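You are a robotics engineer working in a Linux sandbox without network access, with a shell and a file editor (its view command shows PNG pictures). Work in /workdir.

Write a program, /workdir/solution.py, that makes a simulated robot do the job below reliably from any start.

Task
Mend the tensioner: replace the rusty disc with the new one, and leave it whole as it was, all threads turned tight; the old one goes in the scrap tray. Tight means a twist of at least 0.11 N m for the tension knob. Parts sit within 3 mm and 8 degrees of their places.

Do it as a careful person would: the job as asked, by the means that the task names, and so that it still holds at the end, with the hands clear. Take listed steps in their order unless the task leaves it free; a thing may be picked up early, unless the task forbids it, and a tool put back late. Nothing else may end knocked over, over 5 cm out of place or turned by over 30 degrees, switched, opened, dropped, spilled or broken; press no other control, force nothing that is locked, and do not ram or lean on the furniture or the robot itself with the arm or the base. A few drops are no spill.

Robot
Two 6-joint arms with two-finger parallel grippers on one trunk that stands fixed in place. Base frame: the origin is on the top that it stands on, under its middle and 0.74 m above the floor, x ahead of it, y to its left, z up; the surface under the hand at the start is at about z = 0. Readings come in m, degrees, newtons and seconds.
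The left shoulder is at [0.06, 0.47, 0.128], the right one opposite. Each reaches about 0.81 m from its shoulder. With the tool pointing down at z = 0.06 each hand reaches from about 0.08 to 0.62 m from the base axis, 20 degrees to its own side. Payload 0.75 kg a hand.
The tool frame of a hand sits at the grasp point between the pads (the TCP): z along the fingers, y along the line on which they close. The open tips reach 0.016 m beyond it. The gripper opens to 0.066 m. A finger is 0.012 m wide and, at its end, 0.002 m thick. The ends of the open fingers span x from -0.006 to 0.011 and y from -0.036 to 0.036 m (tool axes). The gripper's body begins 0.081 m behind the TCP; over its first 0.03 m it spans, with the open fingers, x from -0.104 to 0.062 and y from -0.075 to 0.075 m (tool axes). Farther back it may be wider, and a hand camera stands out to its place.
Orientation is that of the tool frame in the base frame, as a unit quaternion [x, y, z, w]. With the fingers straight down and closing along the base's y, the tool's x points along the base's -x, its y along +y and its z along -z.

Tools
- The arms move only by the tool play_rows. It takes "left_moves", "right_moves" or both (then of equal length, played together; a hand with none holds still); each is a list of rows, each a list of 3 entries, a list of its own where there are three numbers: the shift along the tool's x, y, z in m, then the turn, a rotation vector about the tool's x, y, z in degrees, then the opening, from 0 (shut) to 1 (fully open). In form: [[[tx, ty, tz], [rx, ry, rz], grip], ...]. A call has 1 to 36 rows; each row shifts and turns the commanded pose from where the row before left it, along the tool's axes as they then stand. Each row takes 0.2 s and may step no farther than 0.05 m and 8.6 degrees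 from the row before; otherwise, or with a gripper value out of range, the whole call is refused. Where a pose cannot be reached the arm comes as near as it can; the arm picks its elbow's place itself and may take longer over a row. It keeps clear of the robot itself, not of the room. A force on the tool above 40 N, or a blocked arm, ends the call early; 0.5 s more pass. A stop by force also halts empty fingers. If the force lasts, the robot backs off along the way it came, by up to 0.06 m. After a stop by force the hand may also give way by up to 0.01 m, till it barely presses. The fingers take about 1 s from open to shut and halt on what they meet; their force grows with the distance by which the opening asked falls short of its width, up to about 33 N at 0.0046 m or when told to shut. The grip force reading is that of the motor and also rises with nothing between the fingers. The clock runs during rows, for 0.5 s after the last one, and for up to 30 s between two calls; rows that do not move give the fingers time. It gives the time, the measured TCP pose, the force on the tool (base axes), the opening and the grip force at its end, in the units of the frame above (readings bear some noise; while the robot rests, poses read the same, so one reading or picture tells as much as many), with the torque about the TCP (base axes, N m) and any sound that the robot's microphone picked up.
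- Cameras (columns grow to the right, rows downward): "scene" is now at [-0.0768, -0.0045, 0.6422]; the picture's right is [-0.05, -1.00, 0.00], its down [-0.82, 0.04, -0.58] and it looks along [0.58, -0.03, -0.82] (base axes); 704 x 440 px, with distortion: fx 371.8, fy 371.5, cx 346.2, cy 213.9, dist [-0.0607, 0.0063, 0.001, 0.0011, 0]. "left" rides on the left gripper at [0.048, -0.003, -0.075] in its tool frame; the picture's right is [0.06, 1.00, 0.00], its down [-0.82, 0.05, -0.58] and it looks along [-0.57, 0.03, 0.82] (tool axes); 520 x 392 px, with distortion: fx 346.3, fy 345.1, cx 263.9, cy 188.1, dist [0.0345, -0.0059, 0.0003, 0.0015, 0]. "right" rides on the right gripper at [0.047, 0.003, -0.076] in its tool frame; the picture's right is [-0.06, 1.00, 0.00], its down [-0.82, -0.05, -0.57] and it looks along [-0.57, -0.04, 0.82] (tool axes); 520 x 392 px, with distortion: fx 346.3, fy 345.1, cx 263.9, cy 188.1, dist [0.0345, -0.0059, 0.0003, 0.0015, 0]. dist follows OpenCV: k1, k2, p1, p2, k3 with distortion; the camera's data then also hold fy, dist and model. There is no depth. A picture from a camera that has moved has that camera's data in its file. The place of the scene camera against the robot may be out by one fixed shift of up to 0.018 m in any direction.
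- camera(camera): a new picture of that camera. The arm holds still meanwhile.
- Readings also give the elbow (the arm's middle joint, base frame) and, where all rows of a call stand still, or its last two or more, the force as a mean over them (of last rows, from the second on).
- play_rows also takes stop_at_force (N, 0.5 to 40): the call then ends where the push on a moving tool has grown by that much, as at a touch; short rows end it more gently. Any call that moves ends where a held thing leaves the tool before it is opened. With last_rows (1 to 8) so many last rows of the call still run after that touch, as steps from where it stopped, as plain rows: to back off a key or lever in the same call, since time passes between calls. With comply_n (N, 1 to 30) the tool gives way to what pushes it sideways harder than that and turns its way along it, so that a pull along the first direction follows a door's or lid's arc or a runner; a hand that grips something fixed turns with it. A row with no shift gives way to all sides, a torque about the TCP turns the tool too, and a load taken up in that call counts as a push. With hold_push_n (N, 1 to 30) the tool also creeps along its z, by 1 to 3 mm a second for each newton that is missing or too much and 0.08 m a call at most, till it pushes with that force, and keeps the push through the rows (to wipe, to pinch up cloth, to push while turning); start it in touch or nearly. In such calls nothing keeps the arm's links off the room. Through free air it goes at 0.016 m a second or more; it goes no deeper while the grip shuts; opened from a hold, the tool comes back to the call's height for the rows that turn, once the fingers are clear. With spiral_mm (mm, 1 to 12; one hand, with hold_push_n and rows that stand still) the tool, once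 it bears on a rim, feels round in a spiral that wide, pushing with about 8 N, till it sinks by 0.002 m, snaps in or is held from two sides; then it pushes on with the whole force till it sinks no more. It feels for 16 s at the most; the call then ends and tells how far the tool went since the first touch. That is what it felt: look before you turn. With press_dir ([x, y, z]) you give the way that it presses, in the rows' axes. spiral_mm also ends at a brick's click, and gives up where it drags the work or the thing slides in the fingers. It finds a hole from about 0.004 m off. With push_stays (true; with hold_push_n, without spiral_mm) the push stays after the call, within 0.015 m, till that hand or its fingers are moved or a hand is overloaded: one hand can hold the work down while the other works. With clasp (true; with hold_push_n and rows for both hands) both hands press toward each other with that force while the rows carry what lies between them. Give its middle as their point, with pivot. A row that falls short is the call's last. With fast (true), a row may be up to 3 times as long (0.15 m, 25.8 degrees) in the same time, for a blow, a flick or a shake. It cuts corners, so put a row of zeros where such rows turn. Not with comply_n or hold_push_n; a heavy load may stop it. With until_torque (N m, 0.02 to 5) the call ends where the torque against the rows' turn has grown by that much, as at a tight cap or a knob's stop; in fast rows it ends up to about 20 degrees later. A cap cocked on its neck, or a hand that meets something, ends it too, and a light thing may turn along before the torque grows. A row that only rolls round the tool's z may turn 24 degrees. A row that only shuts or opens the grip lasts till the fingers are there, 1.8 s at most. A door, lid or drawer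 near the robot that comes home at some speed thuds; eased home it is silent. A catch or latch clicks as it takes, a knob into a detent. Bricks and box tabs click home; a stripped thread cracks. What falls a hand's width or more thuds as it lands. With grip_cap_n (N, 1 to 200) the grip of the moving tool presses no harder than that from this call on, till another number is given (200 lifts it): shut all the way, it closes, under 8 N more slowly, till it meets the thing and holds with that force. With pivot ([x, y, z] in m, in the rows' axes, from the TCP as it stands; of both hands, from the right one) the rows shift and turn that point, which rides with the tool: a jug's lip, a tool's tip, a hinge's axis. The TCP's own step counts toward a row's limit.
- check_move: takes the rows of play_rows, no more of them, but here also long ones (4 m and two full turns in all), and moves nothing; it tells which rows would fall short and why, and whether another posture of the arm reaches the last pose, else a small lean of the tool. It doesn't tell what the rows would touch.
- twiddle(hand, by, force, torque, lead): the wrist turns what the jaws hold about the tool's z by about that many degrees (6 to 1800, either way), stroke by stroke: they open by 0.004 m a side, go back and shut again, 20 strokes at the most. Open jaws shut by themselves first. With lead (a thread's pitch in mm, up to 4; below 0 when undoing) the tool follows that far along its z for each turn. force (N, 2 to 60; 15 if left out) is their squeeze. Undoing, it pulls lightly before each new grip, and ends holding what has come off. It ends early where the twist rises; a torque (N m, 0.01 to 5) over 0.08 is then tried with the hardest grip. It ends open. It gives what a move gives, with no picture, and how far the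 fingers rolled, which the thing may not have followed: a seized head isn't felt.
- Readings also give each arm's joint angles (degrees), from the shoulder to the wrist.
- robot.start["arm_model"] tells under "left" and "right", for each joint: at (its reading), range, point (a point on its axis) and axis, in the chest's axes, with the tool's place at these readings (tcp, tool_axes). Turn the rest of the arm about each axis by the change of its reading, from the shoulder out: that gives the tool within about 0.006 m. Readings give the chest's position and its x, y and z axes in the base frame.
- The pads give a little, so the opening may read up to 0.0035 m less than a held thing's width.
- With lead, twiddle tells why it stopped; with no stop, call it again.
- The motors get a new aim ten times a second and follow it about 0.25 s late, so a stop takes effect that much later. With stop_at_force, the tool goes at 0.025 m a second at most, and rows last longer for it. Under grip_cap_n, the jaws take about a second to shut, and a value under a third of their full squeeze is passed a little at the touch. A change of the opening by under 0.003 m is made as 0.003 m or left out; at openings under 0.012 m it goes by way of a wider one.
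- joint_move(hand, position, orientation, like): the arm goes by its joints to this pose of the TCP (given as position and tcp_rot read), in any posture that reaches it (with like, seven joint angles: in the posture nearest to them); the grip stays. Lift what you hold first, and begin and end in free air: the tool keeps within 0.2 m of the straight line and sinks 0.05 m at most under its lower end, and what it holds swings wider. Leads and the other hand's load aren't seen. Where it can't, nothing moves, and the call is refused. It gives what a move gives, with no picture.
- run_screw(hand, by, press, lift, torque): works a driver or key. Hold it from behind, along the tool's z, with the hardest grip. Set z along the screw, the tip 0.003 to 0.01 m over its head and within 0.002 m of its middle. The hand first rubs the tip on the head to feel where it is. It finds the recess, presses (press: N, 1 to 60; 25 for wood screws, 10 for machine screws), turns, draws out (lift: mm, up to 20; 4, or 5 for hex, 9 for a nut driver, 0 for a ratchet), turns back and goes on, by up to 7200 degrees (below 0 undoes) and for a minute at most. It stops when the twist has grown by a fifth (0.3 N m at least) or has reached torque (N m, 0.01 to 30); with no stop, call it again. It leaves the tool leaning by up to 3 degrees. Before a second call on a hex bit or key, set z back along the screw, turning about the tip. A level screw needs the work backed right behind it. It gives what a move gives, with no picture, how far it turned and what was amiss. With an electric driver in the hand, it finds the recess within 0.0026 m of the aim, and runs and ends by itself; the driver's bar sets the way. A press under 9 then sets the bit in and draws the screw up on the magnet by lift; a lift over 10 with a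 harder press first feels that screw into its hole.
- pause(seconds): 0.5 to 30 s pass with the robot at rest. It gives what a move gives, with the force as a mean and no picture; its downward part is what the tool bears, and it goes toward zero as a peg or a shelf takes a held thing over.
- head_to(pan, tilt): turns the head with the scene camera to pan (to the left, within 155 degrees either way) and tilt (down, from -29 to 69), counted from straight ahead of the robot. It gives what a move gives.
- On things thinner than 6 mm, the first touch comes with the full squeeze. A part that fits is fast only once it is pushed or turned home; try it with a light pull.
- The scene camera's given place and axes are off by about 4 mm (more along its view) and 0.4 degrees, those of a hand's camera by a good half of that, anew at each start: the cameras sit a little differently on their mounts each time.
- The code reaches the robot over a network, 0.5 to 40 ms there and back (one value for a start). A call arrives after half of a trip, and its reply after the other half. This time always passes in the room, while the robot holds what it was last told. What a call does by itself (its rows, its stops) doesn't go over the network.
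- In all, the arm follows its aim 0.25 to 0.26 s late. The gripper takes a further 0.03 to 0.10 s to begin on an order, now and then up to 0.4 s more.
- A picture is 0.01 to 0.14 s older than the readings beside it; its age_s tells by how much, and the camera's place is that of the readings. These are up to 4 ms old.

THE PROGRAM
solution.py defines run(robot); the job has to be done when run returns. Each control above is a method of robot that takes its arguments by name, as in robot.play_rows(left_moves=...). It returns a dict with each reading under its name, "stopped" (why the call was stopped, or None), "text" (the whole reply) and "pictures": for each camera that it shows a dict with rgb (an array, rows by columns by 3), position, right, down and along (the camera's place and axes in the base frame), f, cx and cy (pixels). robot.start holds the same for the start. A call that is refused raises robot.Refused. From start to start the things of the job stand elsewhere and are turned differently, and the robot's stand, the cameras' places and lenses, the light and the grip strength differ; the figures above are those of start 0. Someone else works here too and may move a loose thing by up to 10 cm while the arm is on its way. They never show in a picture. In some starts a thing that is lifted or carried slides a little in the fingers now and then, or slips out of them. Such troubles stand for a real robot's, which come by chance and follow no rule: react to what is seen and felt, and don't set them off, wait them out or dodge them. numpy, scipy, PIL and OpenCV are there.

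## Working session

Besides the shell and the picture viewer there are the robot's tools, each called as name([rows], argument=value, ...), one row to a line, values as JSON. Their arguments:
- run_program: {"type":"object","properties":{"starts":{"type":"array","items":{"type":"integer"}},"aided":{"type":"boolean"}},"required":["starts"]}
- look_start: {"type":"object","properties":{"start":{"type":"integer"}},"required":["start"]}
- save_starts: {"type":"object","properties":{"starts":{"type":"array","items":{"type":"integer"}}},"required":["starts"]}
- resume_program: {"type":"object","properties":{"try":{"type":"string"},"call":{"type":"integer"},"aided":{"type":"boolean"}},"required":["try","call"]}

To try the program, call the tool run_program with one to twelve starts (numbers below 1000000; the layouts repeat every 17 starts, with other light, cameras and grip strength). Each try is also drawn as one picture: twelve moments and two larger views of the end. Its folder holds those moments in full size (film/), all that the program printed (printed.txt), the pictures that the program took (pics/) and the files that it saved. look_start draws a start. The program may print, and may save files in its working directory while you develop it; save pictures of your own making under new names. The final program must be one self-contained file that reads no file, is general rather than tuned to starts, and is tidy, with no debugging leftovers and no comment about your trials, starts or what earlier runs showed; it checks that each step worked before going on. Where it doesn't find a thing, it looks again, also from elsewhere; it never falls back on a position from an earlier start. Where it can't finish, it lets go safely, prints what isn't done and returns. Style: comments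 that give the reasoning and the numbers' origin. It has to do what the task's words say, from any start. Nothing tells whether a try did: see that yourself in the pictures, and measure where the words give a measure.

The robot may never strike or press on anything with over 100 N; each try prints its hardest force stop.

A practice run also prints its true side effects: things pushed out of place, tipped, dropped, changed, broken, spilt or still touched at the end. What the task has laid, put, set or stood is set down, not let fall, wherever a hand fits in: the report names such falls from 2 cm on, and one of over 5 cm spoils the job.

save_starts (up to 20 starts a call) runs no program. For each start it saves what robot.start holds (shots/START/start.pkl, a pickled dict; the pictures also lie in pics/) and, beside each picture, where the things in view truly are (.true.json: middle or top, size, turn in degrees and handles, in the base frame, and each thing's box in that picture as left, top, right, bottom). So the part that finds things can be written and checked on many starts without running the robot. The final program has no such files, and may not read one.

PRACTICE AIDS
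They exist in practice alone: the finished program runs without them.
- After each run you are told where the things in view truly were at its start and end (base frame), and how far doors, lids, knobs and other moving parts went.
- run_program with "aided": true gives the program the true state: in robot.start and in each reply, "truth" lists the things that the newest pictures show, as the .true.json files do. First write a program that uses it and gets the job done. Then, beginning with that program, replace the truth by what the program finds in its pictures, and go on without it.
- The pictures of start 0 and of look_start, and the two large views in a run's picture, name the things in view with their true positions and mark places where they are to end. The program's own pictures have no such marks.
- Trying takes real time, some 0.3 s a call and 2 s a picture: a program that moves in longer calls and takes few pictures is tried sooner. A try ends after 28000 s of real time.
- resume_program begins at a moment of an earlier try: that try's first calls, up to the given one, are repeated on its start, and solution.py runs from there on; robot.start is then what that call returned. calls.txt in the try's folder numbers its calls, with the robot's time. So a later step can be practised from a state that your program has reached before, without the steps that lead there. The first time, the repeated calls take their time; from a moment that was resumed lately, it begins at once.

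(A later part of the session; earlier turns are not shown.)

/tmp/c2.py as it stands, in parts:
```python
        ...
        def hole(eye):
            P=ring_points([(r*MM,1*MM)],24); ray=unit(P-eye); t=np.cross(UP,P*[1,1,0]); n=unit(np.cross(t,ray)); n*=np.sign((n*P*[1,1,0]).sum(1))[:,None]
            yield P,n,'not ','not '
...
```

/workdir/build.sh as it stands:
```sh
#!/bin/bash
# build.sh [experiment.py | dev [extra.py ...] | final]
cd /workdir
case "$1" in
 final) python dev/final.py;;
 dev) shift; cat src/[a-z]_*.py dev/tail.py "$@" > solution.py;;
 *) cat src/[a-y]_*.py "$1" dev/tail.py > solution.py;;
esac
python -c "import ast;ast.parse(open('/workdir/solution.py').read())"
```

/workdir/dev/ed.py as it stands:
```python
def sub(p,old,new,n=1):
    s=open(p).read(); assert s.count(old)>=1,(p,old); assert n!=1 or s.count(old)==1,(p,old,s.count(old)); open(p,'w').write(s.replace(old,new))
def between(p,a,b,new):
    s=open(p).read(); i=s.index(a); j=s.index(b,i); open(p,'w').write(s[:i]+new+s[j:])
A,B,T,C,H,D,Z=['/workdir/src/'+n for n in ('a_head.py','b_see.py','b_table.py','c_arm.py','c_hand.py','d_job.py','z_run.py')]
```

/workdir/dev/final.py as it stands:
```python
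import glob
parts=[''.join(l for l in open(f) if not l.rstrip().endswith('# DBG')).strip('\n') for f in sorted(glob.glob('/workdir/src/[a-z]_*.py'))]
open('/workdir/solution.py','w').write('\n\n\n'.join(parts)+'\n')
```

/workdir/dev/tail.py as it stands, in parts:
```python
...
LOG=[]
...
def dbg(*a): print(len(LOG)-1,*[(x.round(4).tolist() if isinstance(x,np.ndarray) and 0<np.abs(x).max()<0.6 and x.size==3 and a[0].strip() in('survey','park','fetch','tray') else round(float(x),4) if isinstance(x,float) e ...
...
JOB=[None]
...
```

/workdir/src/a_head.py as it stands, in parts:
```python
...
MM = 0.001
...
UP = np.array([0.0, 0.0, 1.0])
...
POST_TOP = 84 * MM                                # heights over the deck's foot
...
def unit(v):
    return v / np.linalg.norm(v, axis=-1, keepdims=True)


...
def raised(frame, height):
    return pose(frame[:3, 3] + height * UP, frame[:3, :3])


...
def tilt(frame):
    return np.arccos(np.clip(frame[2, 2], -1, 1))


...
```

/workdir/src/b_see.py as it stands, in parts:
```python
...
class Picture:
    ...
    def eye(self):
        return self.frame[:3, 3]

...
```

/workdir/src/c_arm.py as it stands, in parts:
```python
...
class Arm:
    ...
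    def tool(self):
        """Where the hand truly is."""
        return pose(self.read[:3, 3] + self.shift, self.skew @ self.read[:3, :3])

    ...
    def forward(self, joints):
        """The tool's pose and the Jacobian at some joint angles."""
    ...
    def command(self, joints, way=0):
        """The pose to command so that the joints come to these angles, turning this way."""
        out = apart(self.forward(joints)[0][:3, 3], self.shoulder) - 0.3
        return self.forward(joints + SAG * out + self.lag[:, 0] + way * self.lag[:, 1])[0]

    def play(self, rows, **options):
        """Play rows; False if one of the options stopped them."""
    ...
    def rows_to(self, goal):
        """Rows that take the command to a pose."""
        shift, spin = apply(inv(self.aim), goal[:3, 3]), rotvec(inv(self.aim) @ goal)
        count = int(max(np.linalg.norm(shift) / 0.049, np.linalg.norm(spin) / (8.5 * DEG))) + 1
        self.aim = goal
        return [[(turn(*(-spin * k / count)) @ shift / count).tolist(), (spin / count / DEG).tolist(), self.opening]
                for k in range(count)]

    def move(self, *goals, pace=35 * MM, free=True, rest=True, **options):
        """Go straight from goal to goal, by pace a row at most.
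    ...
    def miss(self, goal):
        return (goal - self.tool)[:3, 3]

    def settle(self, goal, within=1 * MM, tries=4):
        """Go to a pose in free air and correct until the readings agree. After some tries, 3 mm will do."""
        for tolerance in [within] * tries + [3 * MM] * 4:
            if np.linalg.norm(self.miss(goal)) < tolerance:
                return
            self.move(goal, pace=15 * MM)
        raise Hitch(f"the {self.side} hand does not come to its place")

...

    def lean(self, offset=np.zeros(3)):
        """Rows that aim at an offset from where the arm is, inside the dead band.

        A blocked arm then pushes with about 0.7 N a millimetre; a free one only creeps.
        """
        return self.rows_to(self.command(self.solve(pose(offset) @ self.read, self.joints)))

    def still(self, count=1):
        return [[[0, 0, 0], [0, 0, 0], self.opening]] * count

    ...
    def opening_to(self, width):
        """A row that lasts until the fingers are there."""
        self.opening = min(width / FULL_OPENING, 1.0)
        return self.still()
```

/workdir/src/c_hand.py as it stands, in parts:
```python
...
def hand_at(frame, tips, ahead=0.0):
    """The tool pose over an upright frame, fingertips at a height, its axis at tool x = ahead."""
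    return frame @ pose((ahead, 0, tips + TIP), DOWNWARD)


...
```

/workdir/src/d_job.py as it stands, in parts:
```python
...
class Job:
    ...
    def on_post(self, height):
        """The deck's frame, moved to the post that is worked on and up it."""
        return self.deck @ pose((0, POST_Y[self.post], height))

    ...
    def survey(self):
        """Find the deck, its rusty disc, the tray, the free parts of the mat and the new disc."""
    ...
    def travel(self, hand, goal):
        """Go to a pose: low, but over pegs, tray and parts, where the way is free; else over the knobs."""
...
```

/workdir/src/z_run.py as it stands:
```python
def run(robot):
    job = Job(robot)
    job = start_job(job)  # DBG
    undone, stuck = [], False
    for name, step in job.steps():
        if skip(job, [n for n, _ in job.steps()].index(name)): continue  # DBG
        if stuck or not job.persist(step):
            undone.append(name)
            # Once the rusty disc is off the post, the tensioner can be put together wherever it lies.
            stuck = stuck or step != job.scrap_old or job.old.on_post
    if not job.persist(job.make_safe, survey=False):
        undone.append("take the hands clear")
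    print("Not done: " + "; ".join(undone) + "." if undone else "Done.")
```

```bash
cd /workdir
PYTHONPATH=dev python - <<'E'
from ed import *
sub(C,'''            if np.linalg.norm(self.miss(goal)) < tolerance:''','''            if np.linalg.norm(self.miss(goal) / tolerance) < 1:''')
sub(C,'''    def lean(self''','''    def dip(self, depth, force):
        """Sink by a depth, or to a touch, turning the shoulder alone.

        That is about level with the hand, and friction holds the other joints still,
        so the hand hardly strays. At 6 mm a second, the late stop adds little force.
        """
        down = np.eye(6)[1] / -self.forward(self.joints)[1][2, 1]        # joint angles per metre
        rows = []
        for step in np.linspace(0, depth, int(depth / (1.2 * MM)) + 1)[1:]:
            rows += self.rows_to(self.command(self.joints + step * down, np.sign(down)))
        self.play(rows + self.still() + self.rows_to(self.command(self.joints + depth * down)), stop_at_force=force)

    def lean(self''')
E
cat > dev/x21.py <<'E'
def run(robot):
    job=Job(robot); JOB[0]=job; job.survey(); h=job.right
    h.opening_to(30*MM)
    top=hand_at(job.on_post(POST_TOP),22*MM)
    out=top[:3,3]-h.shoulder; rad=unit(out*[1,1,0]); tan=np.cross(UP,rad); B=np.array([rad,tan,UP])
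    for k in range(16):
        for mode in ('old','new'):
            job.travel(h,raised(top,14*MM)); n=len(LOG)
            if mode=='old': h.settle(top,0.8*MM)
            else: h.settle(top,np.array([0.55,0.55,1.5])*MM,8)
            n=len(LOG)-n; a=h.tool[:3,3].copy(); depth=(5 if k%2 else 12)*MM; f=(4,4,3,4)[k%4]
            if mode=='old':
                h.move(raised(top,-depth),pace=1.3*MM,free=False,rest=False,stop_at_force=f)
            else: h.dip(depth,f)
            dbg('RES',mode,depth/MM,f,n,int(bool(h.reply['stopped'])),*(B@(a-top[:3,3])/MM),*(B@(h.tool[:3,3]-top[:3,3])/MM),*(B@h.force))
E
./build.sh dev/x21.py
```

```text
(no output)
```

run_program(starts=[414,604,603,606,607,600], aided=true)

```text
start 414: the program ran to its end; ended at 302 s after 171 calls; force stops 0; side effects: none; picture: runs/024_start414/film.png
truly, at the start (base frame, m): tensioner deck middle [0.265, -0.04, 0.051], turned -90.0 degrees; disc middle [0.265, 0.05, 0.053], turned -90.0 degrees; disc middle [0.265, 0.05, 0.057], turned -90.0 degrees; spring cup middle [0.265, 0.05, 0.062], turned -90.0 degrees; disc middle [0.265, -0.01, 0.053], turned -90.0 degrees; disc middle [0.265, -0.01, 0.057], turned -90.0 degrees; spring cup middle [0.265, -0.01, 0.062], turned -90.0 degrees; disc middle [0.265, -0.07, 0.053], turned -90.0 degrees; new disc middle [0.213, -0.182, 0.021], turned 89.0 degrees; spring cup middle [0.265, -0.07, 0.062], turned -90.0 degrees; tension spring middle [0.265, -0.07, 0.071], turned -90.0 degrees; disc middle [0.265, -0.13, 0.053], turned -90.0 degrees; disc middle [0.265, -0.13, 0.057], turned -90.0 degrees; spring cup middle [0.265, -0.13, 0.062], turned -90.0 degrees; tension spring middle [0.265, -0.13, 0.071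], turned -90.0 degrees; tension knob middle [0.265, 0.05, 0.09], turned -90.0 degrees
truly, at the end (base frame, m): tensioner deck middle [0.265, -0.04, 0.051], turned -90.0 degrees; disc middle [0.265, 0.05, 0.053], turned -90.0 degrees; disc middle [0.265, 0.05, 0.057], turned -90.0 degrees; spring cup middle [0.265, 0.05, 0.062], turned -90.0 degrees; disc middle [0.265, -0.01, 0.053], turned -90.0 degrees; disc middle [0.265, -0.01, 0.057], turned -90.0 degrees; spring cup middle [0.265, -0.01, 0.062], turned -90.0 degrees; tension spring middle [0.265, -0.01, 0.071], turned -90.0 degrees; disc middle [0.265, -0.07, 0.053], turned -90.0 degrees; new disc middle [0.213, -0.182, 0.021], turned 89.0 degrees; spring cup middle [0.265, -0.07, 0.062], turned -90.0 degrees; tension spring middle [0.265, -0.07, 0.071], turned -90.0 degrees; disc middle [0.265, -0.13, 0.053], turned -90.0 degrees; disc middle [0.265, -0.13, 0.057], turned -90.0 degrees; spring cup middle [0.265, -0.13, 0.062], turned -90.0 degrees; tension spring middle [0.265, -0.13, 0.071], turned -90.0 degrees
calls 172 real 361

start 604: the program ran to its end; ended at 254 s after 140 calls; force stops 0; side effects: none; picture: runs/024_start604/film.png
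truly, at the start (base frame, m): tensioner deck middle [0.265, -0.09, 0.051], turned -90.0 degrees; disc middle [0.265, 0.0, 0.053], turned -90.0 degrees; disc middle [0.265, 0.0, 0.057], turned -90.0 degrees; spring cup middle [0.265, 0.0, 0.062], turned -90.0 degrees; disc middle [0.265, -0.06, 0.053], turned -90.0 degrees; disc middle [0.265, -0.06, 0.057], turned -90.0 degrees; spring cup middle [0.265, -0.06, 0.062], turned -90.0 degrees; disc middle [0.265, -0.12, 0.053], turned -90.0 degrees; new disc middle [0.184, -0.271, 0.021], turned 85.0 degrees; spring cup middle [0.265, -0.12, 0.062], turned -90.0 degrees; disc middle [0.265, -0.18, 0.053], turned -90.0 degrees; disc middle [0.265, -0.18, 0.057], turned -90.0 degrees; spring cup middle [0.265, -0.18, 0.062], turned -90.0 degrees; tension knob middle [0.265, 0.0, 0.09], turned -90.0 degrees; tension knob middle [0.265, -0.06, 0.09], turned -90.0 degrees; tension knob middle [0.265, -0.12, 0.09], turned -90.0 degrees
truly, at the end (base frame, m): tensioner deck middle [0.265, -0.09, 0.051], turned -90.0 degrees; disc middle [0.265, 0.0, 0.053], turned -90.0 degrees; disc middle [0.265, 0.0, 0.057], turned -90.0 degrees; spring cup middle [0.265, 0.0, 0.062], turned -90.0 degrees; disc middle [0.265, -0.06, 0.053], turned -90.0 degrees; disc middle [0.265, -0.06, 0.057], turned -90.0 degrees; spring cup middle [0.265, -0.06, 0.062], turned -90.0 degrees; tension spring middle [0.265, -0.06, 0.071], turned -90.0 degrees; disc middle [0.265, -0.12, 0.053], turned -90.0 degrees; new disc middle [0.184, -0.271, 0.021], turned 85.0 degrees; spring cup middle [0.265, -0.12, 0.062], turned -90.0 degrees; disc middle [0.265, -0.18, 0.053], turned -90.0 degrees; disc middle [0.265, -0.18, 0.057], turned -90.0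 degrees; spring cup middle [0.265, -0.18, 0.062], turned -90.0 degrees; tension spring middle [0.265, -0.18, 0.071], turned -90.0 degrees; tension knob middle [0.265, 0.0, 0.09], turned -90.0 degrees
calls 141 real 295

start 603: the program ran to its end; ended at 284 s after 169 calls; force stops 0; side effects: none; picture: runs/024_start603/film.png
truly, at the start (base frame, m): tensioner deck middle [0.315, -0.041, 0.059], turned -90.0 degrees; disc middle [0.315, 0.048, 0.068], turned -90.0 degrees; disc middle [0.315, 0.048, 0.072], turned -90.0 degrees; spring cup middle [0.315, 0.048, 0.078], turned -90.0 degrees; tension spring middle [0.315, 0.047, 0.086], turned -90.0 degrees; disc middle [0.315, -0.011, 0.064], turned -90.0 degrees; disc middle [0.315, -0.011, 0.068], turned -90.0 degrees; spring cup middle [0.315, -0.012, 0.073], turned -90.0 degrees; tension spring middle [0.315, -0.012, 0.082], turned -90.0 degrees; disc middle [0.315, -0.071, 0.059], turned -90.0 degrees; new disc middle [0.276, -0.289, 0.021], turned 90.0 degrees; spring cup middle [0.315, -0.072, 0.069], turned -90.0 degrees; tension spring middle [0.315, -0.072, 0.077], turned -90.0 degrees; disc middle [0.315, -0.13, 0.055], turned -90.0 degrees; disc middle [0.315, -0.131, 0.059], turned -90.0 degrees; spring cup middle [0.315, -0.131, 0.064], turned -90.0 degrees
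truly, at the end (base frame, m): tensioner deck middle [0.315, -0.041, 0.059], turned -90.0 degrees; disc middle [0.315, 0.048, 0.068], turned -90.0 degrees; disc middle [0.315, 0.048, 0.072], turned -90.0 degrees; spring cup middle [0.315, 0.048, 0.078], turned -90.0 degrees; disc middle [0.315, -0.011, 0.064], turned -90.0 degrees; disc middle [0.315, -0.011, 0.068], turned -90.0 degrees; spring cup middle [0.315, -0.012, 0.073], turned -90.0 degrees; tension spring middle [0.315, -0.012, 0.082], turned -90.0 degrees; disc middle [0.315, -0.071, 0.059], turned -90.0 degrees; new disc middle [0.276, -0.289, 0.021], turned 90.0 degrees; spring cup middle [0.315, -0.072, 0.069], turned -90.0 degrees; tension spring middle [0.315, -0.072, 0.077], turned -90.0 degrees; disc middle [0.315, -0.13, 0.055], turned -90.0 degrees; disc middle [0.315, -0.131, 0.059], turned -90.0 degrees; spring cup middle [0.315, -0.131, 0.064], turned -90.0 degrees; tension spring middle [0.315, -0.132, 0.072], turned -90.0 degrees
calls 170 real 323

start 606: the program ran to its end; ended at 290 s after 168 calls; force stops 0; side effects: none; picture: runs/024_start606/film.png
truly, at the start (base frame, m): tensioner deck middle [0.215, -0.04, 0.051], turned -90.0 degrees; disc middle [0.215, 0.05, 0.057], turned -90.0 degrees; spring cup middle [0.215, 0.05, 0.062], turned -90.0 degrees; disc middle [0.215, -0.01, 0.057], turned -90.0 degrees; spring cup middle [0.215, -0.01, 0.062], turned -90.0 degrees; new disc middle [0.161, -0.261, 0.021], turned 90.0 degrees; spring cup middle [0.215, -0.07, 0.062], turned -90.0 degrees; disc middle [0.215, -0.13, 0.057], turned -90.0 degrees; spring cup middle [0.215, -0.13, 0.062], turned -90.0 degrees; tension knob middle [0.215,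 0.05, 0.09], turned -90.0 degrees; tension knob middle [0.215, -0.01, 0.09], turned -90.0 degrees; tension knob middle [0.215, -0.07, 0.09], turned -90.0 degrees; tension knob middle [0.215, -0.13, 0.09], turned -90.0 degrees; rusty disc middle [0.215, -0.07, 0.057], turned -90.0 degrees; scrap tray top [0.188, 0.159, 0.013], turned -90.0 degrees; yellow t-shirt middle [0.359, 0.465, 0.036], its own corners (two of the hem, then the upper outer ends) [[0.355, 0.544, 0.005], [0.363, 0.472, 0.005], [0.261, 0.416, 0.005], [0.436, 0.52, 0.005]], the middle of its top edge [0.336, 0.381, 0.009], 21% lying open
truly, at the end (base frame, m): tensioner deck middle [0.215, -0.04, 0.051], turned -90.0 degrees; disc middle [0.215, 0.05, 0.053], turned -90.0 degrees; disc middle [0.215, 0.05, 0.057], turned -90.0 degrees; spring cup middle [0.215, 0.05, 0.062], turned -90.0 degrees; disc middle [0.215, -0.01, 0.053], turned -90.0 degrees; disc middle [0.215, -0.01, 0.057], turned -90.0 degrees; spring cup middle [0.215, -0.01, 0.062], turned -90.0 degrees; tension spring middle [0.215, -0.01, 0.071], turned -90.0 degrees; disc middle [0.215, -0.07, 0.053], turned -90.0 degrees; new disc middle [0.161, -0.261, 0.021], turned 90.0 degrees; spring cup middle [0.215, -0.07, 0.062], turned -90.0 degrees; disc middle [0.215, -0.13, 0.053], turned -90.0 degrees; disc middle [0.215, -0.13, 0.057], turned -90.0 degrees; spring cup middle [0.215, -0.13, 0.062], turned -90.0 degrees; tension spring middle [0.215, -0.13, 0.071], turned -90.0 degrees; tension knob middle [0.215, 0.05, 0.09], turned -90.0 degrees
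calls 169 real 333

start 607: the program ran to its end; ended at 323 s after 196 calls; force stops 0; side effects: none; picture: runs/024_start607/film.png
truly, at the start (base frame, m): tensioner deck middle [0.315, -0.04, 0.051], turned -90.0 degrees; disc middle [0.315, 0.05, 0.053], turned -90.0 degrees; disc middle [0.315, 0.05, 0.057], turned -90.0 degrees; spring cup middle [0.315, 0.05, 0.062], turned -90.0 degrees; tension spring middle [0.315, 0.05, 0.071], turned -90.0 degrees; disc middle [0.315, -0.01, 0.053], turned -90.0 degrees; disc middle [0.315, -0.01, 0.057], turned -90.0 degrees; spring cup middle [0.315, -0.01, 0.062], turned -90.0 degrees; tension spring middle [0.315, -0.01, 0.071], turned -90.0 degrees; disc middle [0.315, -0.07, 0.053], turned -90.0 degrees; new disc middle [0.221, -0.257, 0.021], turned 84.0 degrees; spring cup middle [0.315, -0.07, 0.062], turned -90.0 degrees; tension spring middle [0.315, -0.07, 0.071], turned -90.0 degrees; disc middle [0.315, -0.13, 0.053], turned -90.0 degrees; disc middle [0.315, -0.13, 0.057], turned -90.0 degrees; spring cup middle [0.315, -0.13, 0.062], turned -90.0 degrees
truly, at the end (base frame, m): tensioner deck middle [0.315, -0.04, 0.051], turned -90.0 degrees; disc middle [0.315, 0.05, 0.053], turned -90.0 degrees; disc middle [0.315, 0.05, 0.057], turned -90.0 degrees; spring cup middle [0.315, 0.05, 0.062], turned -90.0 degrees; tension spring middle [0.315, 0.05, 0.071], turned -90.0 degrees; disc middle [0.315, -0.01, 0.053], turned -90.0 degrees; disc middle [0.315, -0.01, 0.057], turned -90.0 degrees; spring cup middle [0.315, -0.01, 0.062], turned -90.0 degrees; tension spring middle [0.315, -0.01, 0.071], turned -90.0 degrees; disc middle [0.315, -0.07, 0.053], turned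 -90.0 degrees; new disc middle [0.221, -0.257, 0.021], turned 84.0 degrees; spring cup middle [0.315, -0.07, 0.062], turned -90.0 degrees; tension spring middle [0.315, -0.07, 0.071], turned -90.0 degrees; disc middle [0.315, -0.13, 0.053], turned -90.0 degrees; disc middle [0.315, -0.13, 0.057], turned -90.0 degrees; spring cup middle [0.315, -0.13, 0.062], turned -90.0 degrees
calls 197 real 381

start 600: the program ran to its end; ended at 298 s after 174 calls; force stops 0; side effects: none; picture: runs/024_start600/film.png
truly, at the start (base frame, m): tensioner deck middle [0.216, -0.039, 0.061], turned -93.0 degrees; disc middle [0.22, 0.051, 0.07], turned -93.0 degrees; disc middle [0.22, 0.051, 0.074], turned -93.0 degrees; spring cup middle [0.22, 0.05, 0.08], turned -93.0 degrees; disc middle [0.218, -0.009, 0.066], turned -93.0 degrees; disc middle [0.218, -0.01, 0.07], turned -93.0 degrees; spring cup middle [0.218, -0.01, 0.075], turned -93.0 degrees; disc middle [0.215, -0.068, 0.061], turned -92.0 degrees; new disc middle [0.156, -0.253, 0.021], turned 88.0 degrees; spring cup middle [0.215, -0.069, 0.07], turned -92.0 degrees; disc middle [0.212, -0.128, 0.056], turned -94.0 degrees; disc middle [0.212, -0.129, 0.06], turned -94.0 degrees; spring cup middle [0.212, -0.129, 0.065], turned -94.0 degrees; tension knob middle [0.222, 0.048, 0.108], turned -93.0 degrees; tension knob middle [0.219, -0.012, 0.103], turned -93.0 degrees; tension knob middle [0.217, -0.072, 0.098], turned -93.0 degrees
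truly, at the end (base frame, m): tensioner deck middle [0.216, -0.039, 0.061], turned -93.0 degrees; disc middle [0.22, 0.051, 0.07], turned -93.0 degrees; disc middle [0.22, 0.051, 0.074], turned -93.0 degrees; spring cup middle [0.22, 0.05, 0.08], turned -93.0 degrees; disc middle [0.218, -0.009, 0.066], turned -93.0 degrees; disc middle [0.218, -0.01, 0.07], turned -93.0 degrees; spring cup middle [0.218, -0.01, 0.075], turned -93.0 degrees; tension spring middle [0.218, -0.011, 0.083], turned -93.0 degrees; disc middle [0.215, -0.068, 0.061], turned -92.0 degrees; new disc middle [0.156, -0.253, 0.021], turned 88.0 degrees; spring cup middle [0.215, -0.069, 0.07], turned -92.0 degrees; tension spring middle [0.215, -0.07, 0.079], turned -92.0 degrees; disc middle [0.212, -0.128, 0.056], turned -94.0 degrees; disc middle [0.212, -0.129, 0.06], turned -94.0 degrees; spring cup middle [0.212, -0.129, 0.065], turned -94.0 degrees; tension spring middle [0.213, -0.13, 0.074], turned -94.0 degrees
calls 175 real 328
```

```bash
cd /workdir && ls && wc -l src/* && grep -h RES runs/024_start*/dbg.txt | head -120
```

```text
build.sh
dev
lst.py
mont.py
old
pics
runs
shots
solution.py
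src
start0
  115 src/a_head.py
  314 src/b_see.py
   92 src/b_table.py
  224 src/c_arm.py
  119 src/c_hand.py
  692 src/d_job.py
   13 src/z_run.py
 1569 total
15 RES old 12.0 4 4 0 -0.8059 0.1955 -1.3801 1.042 -0.5292 -13.2801 1.5228 -0.1048 0.9
22 RES new 12.0 4 5 0 -0.4474 0.1577 0.2199 -0.7174 0.242 -12.9801 1.4343 -0.1513 -0.4
28 RES old 5.0 4 4 0 -0.7217 0.4655 1.2199 0.219 0.3942 -5.1801 -0.7971 -0.4179 0.3
33 RES new 5.0 4 3 0 0.2784 -0.365 -0.7801 0.0926 -0.0108 -4.5801 0.89 0.2408 0.0
36 RES old 12.0 3 1 0 0.1477 -0.5465 -0.1801 -0.6666 -0.0701 -12.1801 -0.405 0.1264 1.0
39 RES new 12.0 3 1 0 -0.1309 -0.0151 -0.1801 -0.1395 0.432 -11.0801 1.957 0.5745 0.7
43 RES old 5.0 4 2 0 0.3497 0.5757 -0.2801 -1.0846 0.7269 -5.8801 2.6234 0.811 1.6
50 RES new 5.0 4 5 1 -0.3545 -0.0194 0.2199 -1.4723 -0.041 -3.3801 -3.78 1.1796 -1.7
56 RES old 12.0 4 4 0 0.7968 0.5843 0.9199 0.0797 0.6599 -12.2801 3.1342 -0.1632 0.5
59 RES new 12.0 4 1 0 -0.3588 0.2042 0.6199 -0.5867 0.4234 -9.5801 -1.5056 -0.7894 -1.5
65 RES old 5.0 4 4 0 0.2157 -1.7529 0.7199 -0.4182 0.9634 -7.3801 2.0207 -0.4083 0.4
68 RES new 5.0 4 1 0 0.2698 0.0821 -0.8801 -0.2195 -0.0615 -5.3801 0.7679 -0.3878 0.1
71 RES old 12.0 3 1 0 0.1348 0.1242 0.5199 -0.6623 -0.2937 -13.4801 3.0327 0.461 0.8
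75 RES new 12.0 3 2 1 0.3162 -0.0065 0.3199 -0.6288 0.2884 -2.5801 -1.9321 0.4548 -2.1
78 RES old 5.0 4 1 0 0.4933 0.0864 0.6199 -0.4052 0.2927 -4.1801 2.5478 0.0938 1.8
88 RES new 5.0 4 8 1 -0.0294 -0.6394 0.0199 0.1013 -0.4579 -5.4801 1.4678 0.4309 0.5
94 RES old 12.0 4 4 0 -0.6666 -0.0701 2.8199 -0.8059 0.1955 -9.4801 -0.7171 0.0756 0.5
103 RES new 12.0 4 7 0 0.3119 0.2171 0.2199 0.0883 0.2128 -10.4801 0.8392 0.5529 0.3
108 RES old 5.0 4 3 0 0.1434 -0.3229 0.4199 -0.4474 0.1577 -5.4801 -0.6707 -0.0129 -0.1
112 RES new 5.0 4 2 0 -0.4009 0.0692 0.2199 -0.8016 -0.028 -4.4801 2.1428 0.2202 0.7
116 RES old 12.0 3 2 0 -0.051 0.4785 0.3199 -0.2195 -0.0615 -12.5801 2.4635 -0.1762 1.0
123 RES new 12.0 3 5 0 0.2741 -0.1415 -0.1801 0.4641 -0.7193 -9.9801 1.4213 0.5194 0.7
126 RES old 5.0 4 1 0 0.0419 0.3013 0.3199 -1.1645 0.2334 -6.4801 -3.1428 0.6104 -1.0
129 RES new 5.0 4 1 0 0.2276 -0.0529 -0.1801 -0.1266 -0.2387 -4.5801 3.3913 0.4232 -0.2
135 RES old 12.0 4 4 0 0.3411 1.0228 0.7199 -1.0166 -0.4795 -12.9801 1.5693 -0.1934 1.1
138 RES new 12.0 4 1 1 -0.4852 -0.2008 0.0199 -0.7595 0.107 -8.8801 -0.2949 -0.945 -0.8
145 RES old 5.0 4 5 0 0.3162 -0.0065 -2.1801 0.1261 0.5713 -10.0801 1.1892 0.9622 2.0
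154 RES new 5.0 4 7 0 0.3626 -0.095 -0.4801 0.232 -0.2765 -6.0801 1.2571 -0.2441 0.3
160 RES old 12.0 3 4 0 0.489 0.31 -0.2801 0.489 0.31 -12.8801 1.4678 0.4309 0.2
165 RES new 12.0 3 3 0 -0.4895 0.0227 0.1199 -0.8945 0.1491 -10.8801 -0.1015 0.6243 -0.5
168 RES old 5.0 4 1 0 0.4048 0.04 -0.6801 0.2655 0.3057 -6.6801 2.3027 1.2074 1.6
171 RES new 5.0 4 1 0 -0.2573 -0.4201 0.3199 -0.0251 -0.8629 -3.4801 -1.1135 -0.2451 -1.2
13 RES old 12.0 4 2 0 -0.5626 0.4275 0.1588 -0.1952 -0.7192 -13.7412 1.1536 -0.1711 0.2
23 RES new 12.0 4 8 0 -0.6864 -0.0569 0.0588 -0.2786 0.004 -11.7412 0.1149 -0.2771 -0.1
29 RES old 5.0 4 4 0 1.8527 0.3466 0.3588 -0.8014 0.2202 -7.9412 1.8925 0.1353 0.8
38 RES new 5.0 4 7 0 0.199 0.4186 0.6588 -0.2539 0.9886 -4.2412 -0.6849 -0.1758 -0.1
42 RES old 12.0 3 2 0 0.2441 -0.2123 0.3588 -1.2994 1.4211 -12.1412 0.3537 -0.0698 1.8
48 RES new 12.0 3 4 1 -0.0939 0.0806 -0.3412 0.2373 0.3262 -10.4412 -0.7458 0.232 -0.5
54 RES old 5.0 4 4 0 0.2598 0.0108 0.4588 -0.9546 0.5897 -5.2412 0.4078 0.0609 1.2
59 RES new 5.0 4 3 0 0.1291 0.0649 1.2588 -0.4859 0.2428 -4.7412 -1.4779 -0.6129 -2.3
62 RES old 12.0 4 1 0 -0.6166 0.2969 0.3588 0.9515 -0.3519 -10.4412 1.8317 0.5431 1.0
71 RES new 12.0 4 7 0 -0.4634 -0.0726 -0.7412 -0.4566 -0.6111 -11.5412 1.0454 -0.4325 1.3
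75 RES old 5.0 4 2 0 0.359 -0.4894 0.3588 -0.8644 -0.672 -4.3412 -3.3075 0.144 -0.5
78 RES new 5.0 4 1 0 0.1675 -0.0275 -0.0412 -0.2335 -0.6269 -4.2412 -1.8542 -0.2277 -0.9
81 RES old 12.0 3 1 0 0.1832 0.1955 -0.0412 -0.3689 1.2657 -12.2412 2.0773 0.2119 1.2
85 RES new 12.0 3 2 0 0.2058 -0.1199 0.1588 -0.7022 -0.2799 -9.5412 1.8002 0.097 0.9
88 RES old 5.0 4 1 0 -0.2246 0.1347 0.5588 -1.5854 0.5446 -4.6412 -0.7615 0.009 0.2
91 RES new 5.0 4 1 0 -0.3327 -0.1267 0.2588 -0.4634 -0.0726 -2.9412 0.4303 -0.2546 0.5
97 RES old 12.0 4 4 0 -1.4705 0.2675 0.8588 -0.4025 -0.4804 -12.4412 1.1604 -0.7096 1.1
102 RES new 12.0 4 3 0 -0.0015 0.1189 0.3588 0.2441 -0.2123 -10.5412 0.8088 0.6602 -0.3
107 RES old 5.0 4 3 0 -0.3485 -0.3497 -0.1412 -0.6324 0.0738 -6.3412 1.3158 0.2209 1.4
110 RES new 5.0 4 1 1 0.368 0.2721 -0.6412 0.4603 0.3105 -6.8412 2.6766 -0.1891 0.8
116 RES old 12.0 3 4 0 -0.7247 0.0355 2.2588 -0.5715 -0.334 -10.8412 -0.3244 -0.7841 0.8
121 RES new 12.0 3 3 0 0.0751 -0.0658 0.9588 -0.033 -0.3272 -9.6412 0.3154 0.0226 -0.9
127 RES old 5.0 4 4 0 -0.0398 0.2113 -0.5412 -1.2947 -0.4174 -4.7412 0.6219 -0.7164 0.2
135 RES new 5.0 4 6 0 -0.4859 0.2428 0.0588 -0.1007 0.6191 -5.0412 -0.1307 0.0541 -0.3
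141 RES old 12.0 4 4 0 0.0121 -0.958 1.1588 -0.1863 0.0423 -12.3412 1.6627 0.6895 0.8
145 RES new 12.0 4 2 0 0.1359 -0.4736 -0.3412 -0.7405 -0.1876 -13.3412 -1.3405 -1.2055 -1.4
149 RES old 5.0 4 2 0 0.2666 -0.5277 0.1588 -1.1708 0.067 -6.0412 -1.8317 -0.5431 0.3
154 RES new 5.0 4 3 0 -0.0781 0.3037 -0.1412 -0.148 -0.0501 -5.2412 1.861 -0.3108 0.2
157 RES old 12.0 3 1 0 -0.1165 0.396 0.2588 -0.2786 0.004 -12.1412 0.2388 0.2073 0.7
162 RES new 12.0 3 3 0 -0.0713 -0.2348 1.2588 0.0436 -0.5119 -10.6412 2.6856 0.5725 0.9
167 RES old 5.0 4 3 0 -0.0939 0.0806 0.1588 -0.941 -0.4872 -5.1412 -0.4303 0.2546 0.6
174 RES new 5.0 4 5 0 -0.2088 0.3577 -0.0412 0.0006 1.4189 -4.8412 1.924 0.5814 0.2
13 RES old 12.0 4 2 0 0.2982 0.1438 0.0218 0.27 0.0052 -11.3782 2.5803 0.2681 1.0
16 RES new 12.0 4 1 1 0.1019 -0.4657 0.0218 -0.0354 -0.0769 -5.0782 -0.7493 -0.136 -0.9
21 RES old 5.0 4 3 0 -0.0906 0.0065 0.4218 -0.1201 -0.4926 -2.5782 -0.1655 0.2502 -1.2
27 RES new 5.0 4 4 1 0.2148 0.0886 1.0218 0.3547 0.4209 -3.6782 1.3627 1.0213 1.2
30 RES old 12.0 3 1 0 0.27 0.0052 0.3218 0.3265 0.2824 -12.0782 1.3293 -0.5595 1.1
33 RES new 12.0 3 1 0 0.3239 -0.4387 -0.0782 0.7935 -0.9674 -12.6782 -1.6373 -0.2437 -1.4
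38 RES old 5.0 4 3 0 0.075 -0.2437 0.3218 0.27 0.0052 -4.3782 -0.9983 0.0591 0.5
43 RES new 5.0 4 3 0 0.3534 0.0604 0.2218 0.465 0.2541 -3.5782 0.1116 0.1937 -0.5
49 RES old 12.0 4 4 0 0.0224 0.5608 2.2218 -0.1727 0.3119 -12.5782 0.0039 1.0817 -0.8
52 RES new 12.0 4 1 0 0.27 0.0052 0.6218 0.6883 0.6416 -11.4782 0.7519 0.8571 -0.6
55 RES old 5.0 4 1 0 0.4381 0.4761 0.0218 -0.2587 -0.4644 -4.7782 2.8844 -0.0104 1.5
58 RES new 5.0 4 1 0 0.2148 0.0886 0.3218 0.0493 0.3388 -4.1782 0.1963 0.6095 -0.1
62 RES old 12.0 3 2 1 0.2431 0.2272 0.2218 0.1597 0.172 -0.9782 -0.1399 -0.3323 -0.1
66 RES new 12.0 3 2 1 -0.0906 0.0065 -0.1782 -1.0054 0.1207 -5.2782 -3.8288 -0.3745 -2.2
71 RES old 5.0 4 3 0 -0.1188 -0.1321 0.2218 -0.0072 0.0617 -4.8782 1.7476 0.0769 0.8
74 RES new 5.0 4 1 1 0.075 -0.2437 0.5218 -0.6449 0.1195 -5.3782 -0.0526 0.8045 -0.6
82 RES old 12.0 4 6 0 -0.1753 -0.4092 1.2218 0.6857 -0.0795 -11.9782 2.9127 0.1282 1.3
91 RES new 12.0 4 7 0 0.4637 -0.1064 -0.1782 0.2148 0.0886 -10.4782 -1.5769 1.1151 0.0
97 RES old 5.0 4 4 0 -0.7283 0.0643 0.5218 -0.1175 0.2285 -5.8782 2.4431 0.6569 1.3
101 RES new 5.0 4 2 1 0.4368 0.1156 0.1218 0.1045 0.2554 -5.7782 -0.3297 0.861 0.3
108 RES old 12.0 3 5 1 -1.6431 0.1785 0.2218 -1.5597 0.2337 -0.4782 -0.5838 -0.3862 -0.6
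118 RES new 12.0 3 8 1 2.7669 0.2181 -0.6782 5.3742 0.2642 -17.7782 0.1373 -0.3888 0.2
124 RES old 5.0 4 4 0 0.8808 0.1694 0.3218 0.7987 0.4748 -5.4782 -0.1129 -0.5543 0.6
128 RES new 5.0 4 2 0 0.4086 -0.023 0.1218 1.3799 0.1399 -2.4782 -0.444 -0.0539 -1.3
133 RES old 12.0 4 3 0 0.4907 -0.3284 0.3218 1.5185 0.1117 -12.8782 1.0804 -0.3644 0.0
137 RES new 12.0 4 2 1 -0.3395 0.2016 -0.1782 -0.922 0.1759 -1.9782 -3.8531 0.5686 -1.8
143 RES old 5.0 4 4 0 0.2418 -0.1334 -2.0782 0.2956 -0.5773 -10.5782 -0.639 -0.3028 -1.1
152 RES new 5.0 4 7 0 0.1866 -0.05 -0.3782 0.492 0.0322 -4.9782 2.162 -0.3683 0.5
156 RES old 12.0 3 2 1 -0.3112 0.3401 0.3218 1.5993 -0.5543 -14.0782 -0.8314 0.1694 0.1
160 RES new 12.0 3 2 1 0.4086 -0.023 -0.3782 -0.2009 0.1733 -2.4782 -3.3284 -0.0435 -1.7
166 RES old 5.0 4 4 0 1.0437 -0.8019 -0.0782 0.4342 -0.6055 -7.0782 2.4943 -0.5082 0.6
169 RES new 5.0 4 1 1 0.2969 -0.2168 0.4218 0.9346 -0.2745 -3.2782 0.8879 0.1077 1.1
12 RES old 12.0 4 1 0 -0.0823 0.2593 -0.366 -0.3087 -0.3397 -13.866 1.01 -0.3316 1.3
15 RES new 12.0 4 1 0 0.1566 0.0521 0.434 0.5325 -0.1901 -11.566 0.8796 0.8697 0.4
18 RES old 5.0 4 1 0 -0.3054 0.2434 0.034 -0.0506 -0.1868 -5.166 0.7552 0.0986 1.3
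22 RES new 5.0 4 2 0 -0.0506 -0.1868 -0.766 -0.3438 -0.4767 -5.666 0.8604 0.5096 -0.4
25 RES old 12.0 3 1 0 0.3095 -0.206 -0.166 -1.0446 -0.0783 -13.066 -0.685 0.1754 0.8
29 RES new 12.0 3 2 0 -0.4265 0.0554 0.234 -0.4966 -0.2186 -10.966 0.0477 -0.6691 0.5
32 RES old 5.0 4 1 0 0.2618 0.4631 0.234 -0.8024 0.2977 -5.666 -0.0033 -0.5831 1.1
35 RES new 5.0 4 1 0 -0.3914 0.1924 0.134 -0.4808 -0.4416 -4.766 -1.2489 0.5387 -0.7
38 RES old 12.0 4 1 0 0.2936 0.017 -0.166 -0.5635 0.0905 -12.266 2.0425 0.28 1.6
41 RES new 12.0 4 1 0 -0.2703 0.3804 0.334 -0.8726 0.0237 -12.366 -1.5613 -0.1112 -2.4
45 RES old 5.0 4 2 0 0.2426 0.1031 0.334 -0.6687 -0.3205 -5.566 0.7234 0.5447 1.9
49 RES new 5.0 4 2 0 -0.2736 -0.2027 0.034 -0.7898 -0.5085 -4.466 -0.634 0.0893 -0.8
52 RES old 12.0 3 1 0 -0.1558 -0.5978 -0.366 0.0163 -0.4959 -11.966 0.9372 1.9498 0.4
57 RES new 12.0 3 3 0 -0.4106 -0.1676 0.334 -0.7898 -0.5085 -11.366 0.274 -0.0702 -0.5
60 RES old 5.0 4 1 0 -0.0506 -0.1868 0.234 -0.4999 -0.8017 -4.966 -0.7677 0.7075 1.1
70 RES new 5.0 4 8 0 -0.7389 -0.5945 0.334 -0.946 -0.8334 -5.366 0.5513 0.4428 0.6
75 RES old 12.0 4 3 0 0.3446 -0.069 0.234 -0.4999 -0.8017 -12.666 3.3807 0.3753 1.3
80 RES new 12.0 4 3 0 -0.1842 0.4314 0.034 -0.4616 -0.0816 -11.166 1.3541 -0.1277 0.7
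84 RES old 5.0 4 2 0 0.3955 -0.155 0.634 -0.0823 0.2593 -5.566 1.6791 -0.2839 1.4
91 RES new 5.0 4 5 0 0.1725 -0.1709 -0.366 -0.0347 -0.4098 -4.666 0.2707 -0.6532 0.8
94 RES old 12.0 3 1 0 -0.0155 -0.0498 0.334 -0.5635 0.0905 -11.266 1.9915 0.366 1.1
99 RES new 12.0 3 3 0 0.3095 -0.206 0.334 0.4114 -0.3781 -10.466 -0.8253 -0.3726 -0.5
103 RES old 5.0 4 2 0 0.5008 0.256 -0.366 -0.449 -0.8877 -5.366 0.0 0.0 0.0
107 RES new 5.0 4 2 0 0.1884 -0.394 0.334 0.0004 -0.2728 -4.866 1.147 -0.3667 0.5
```

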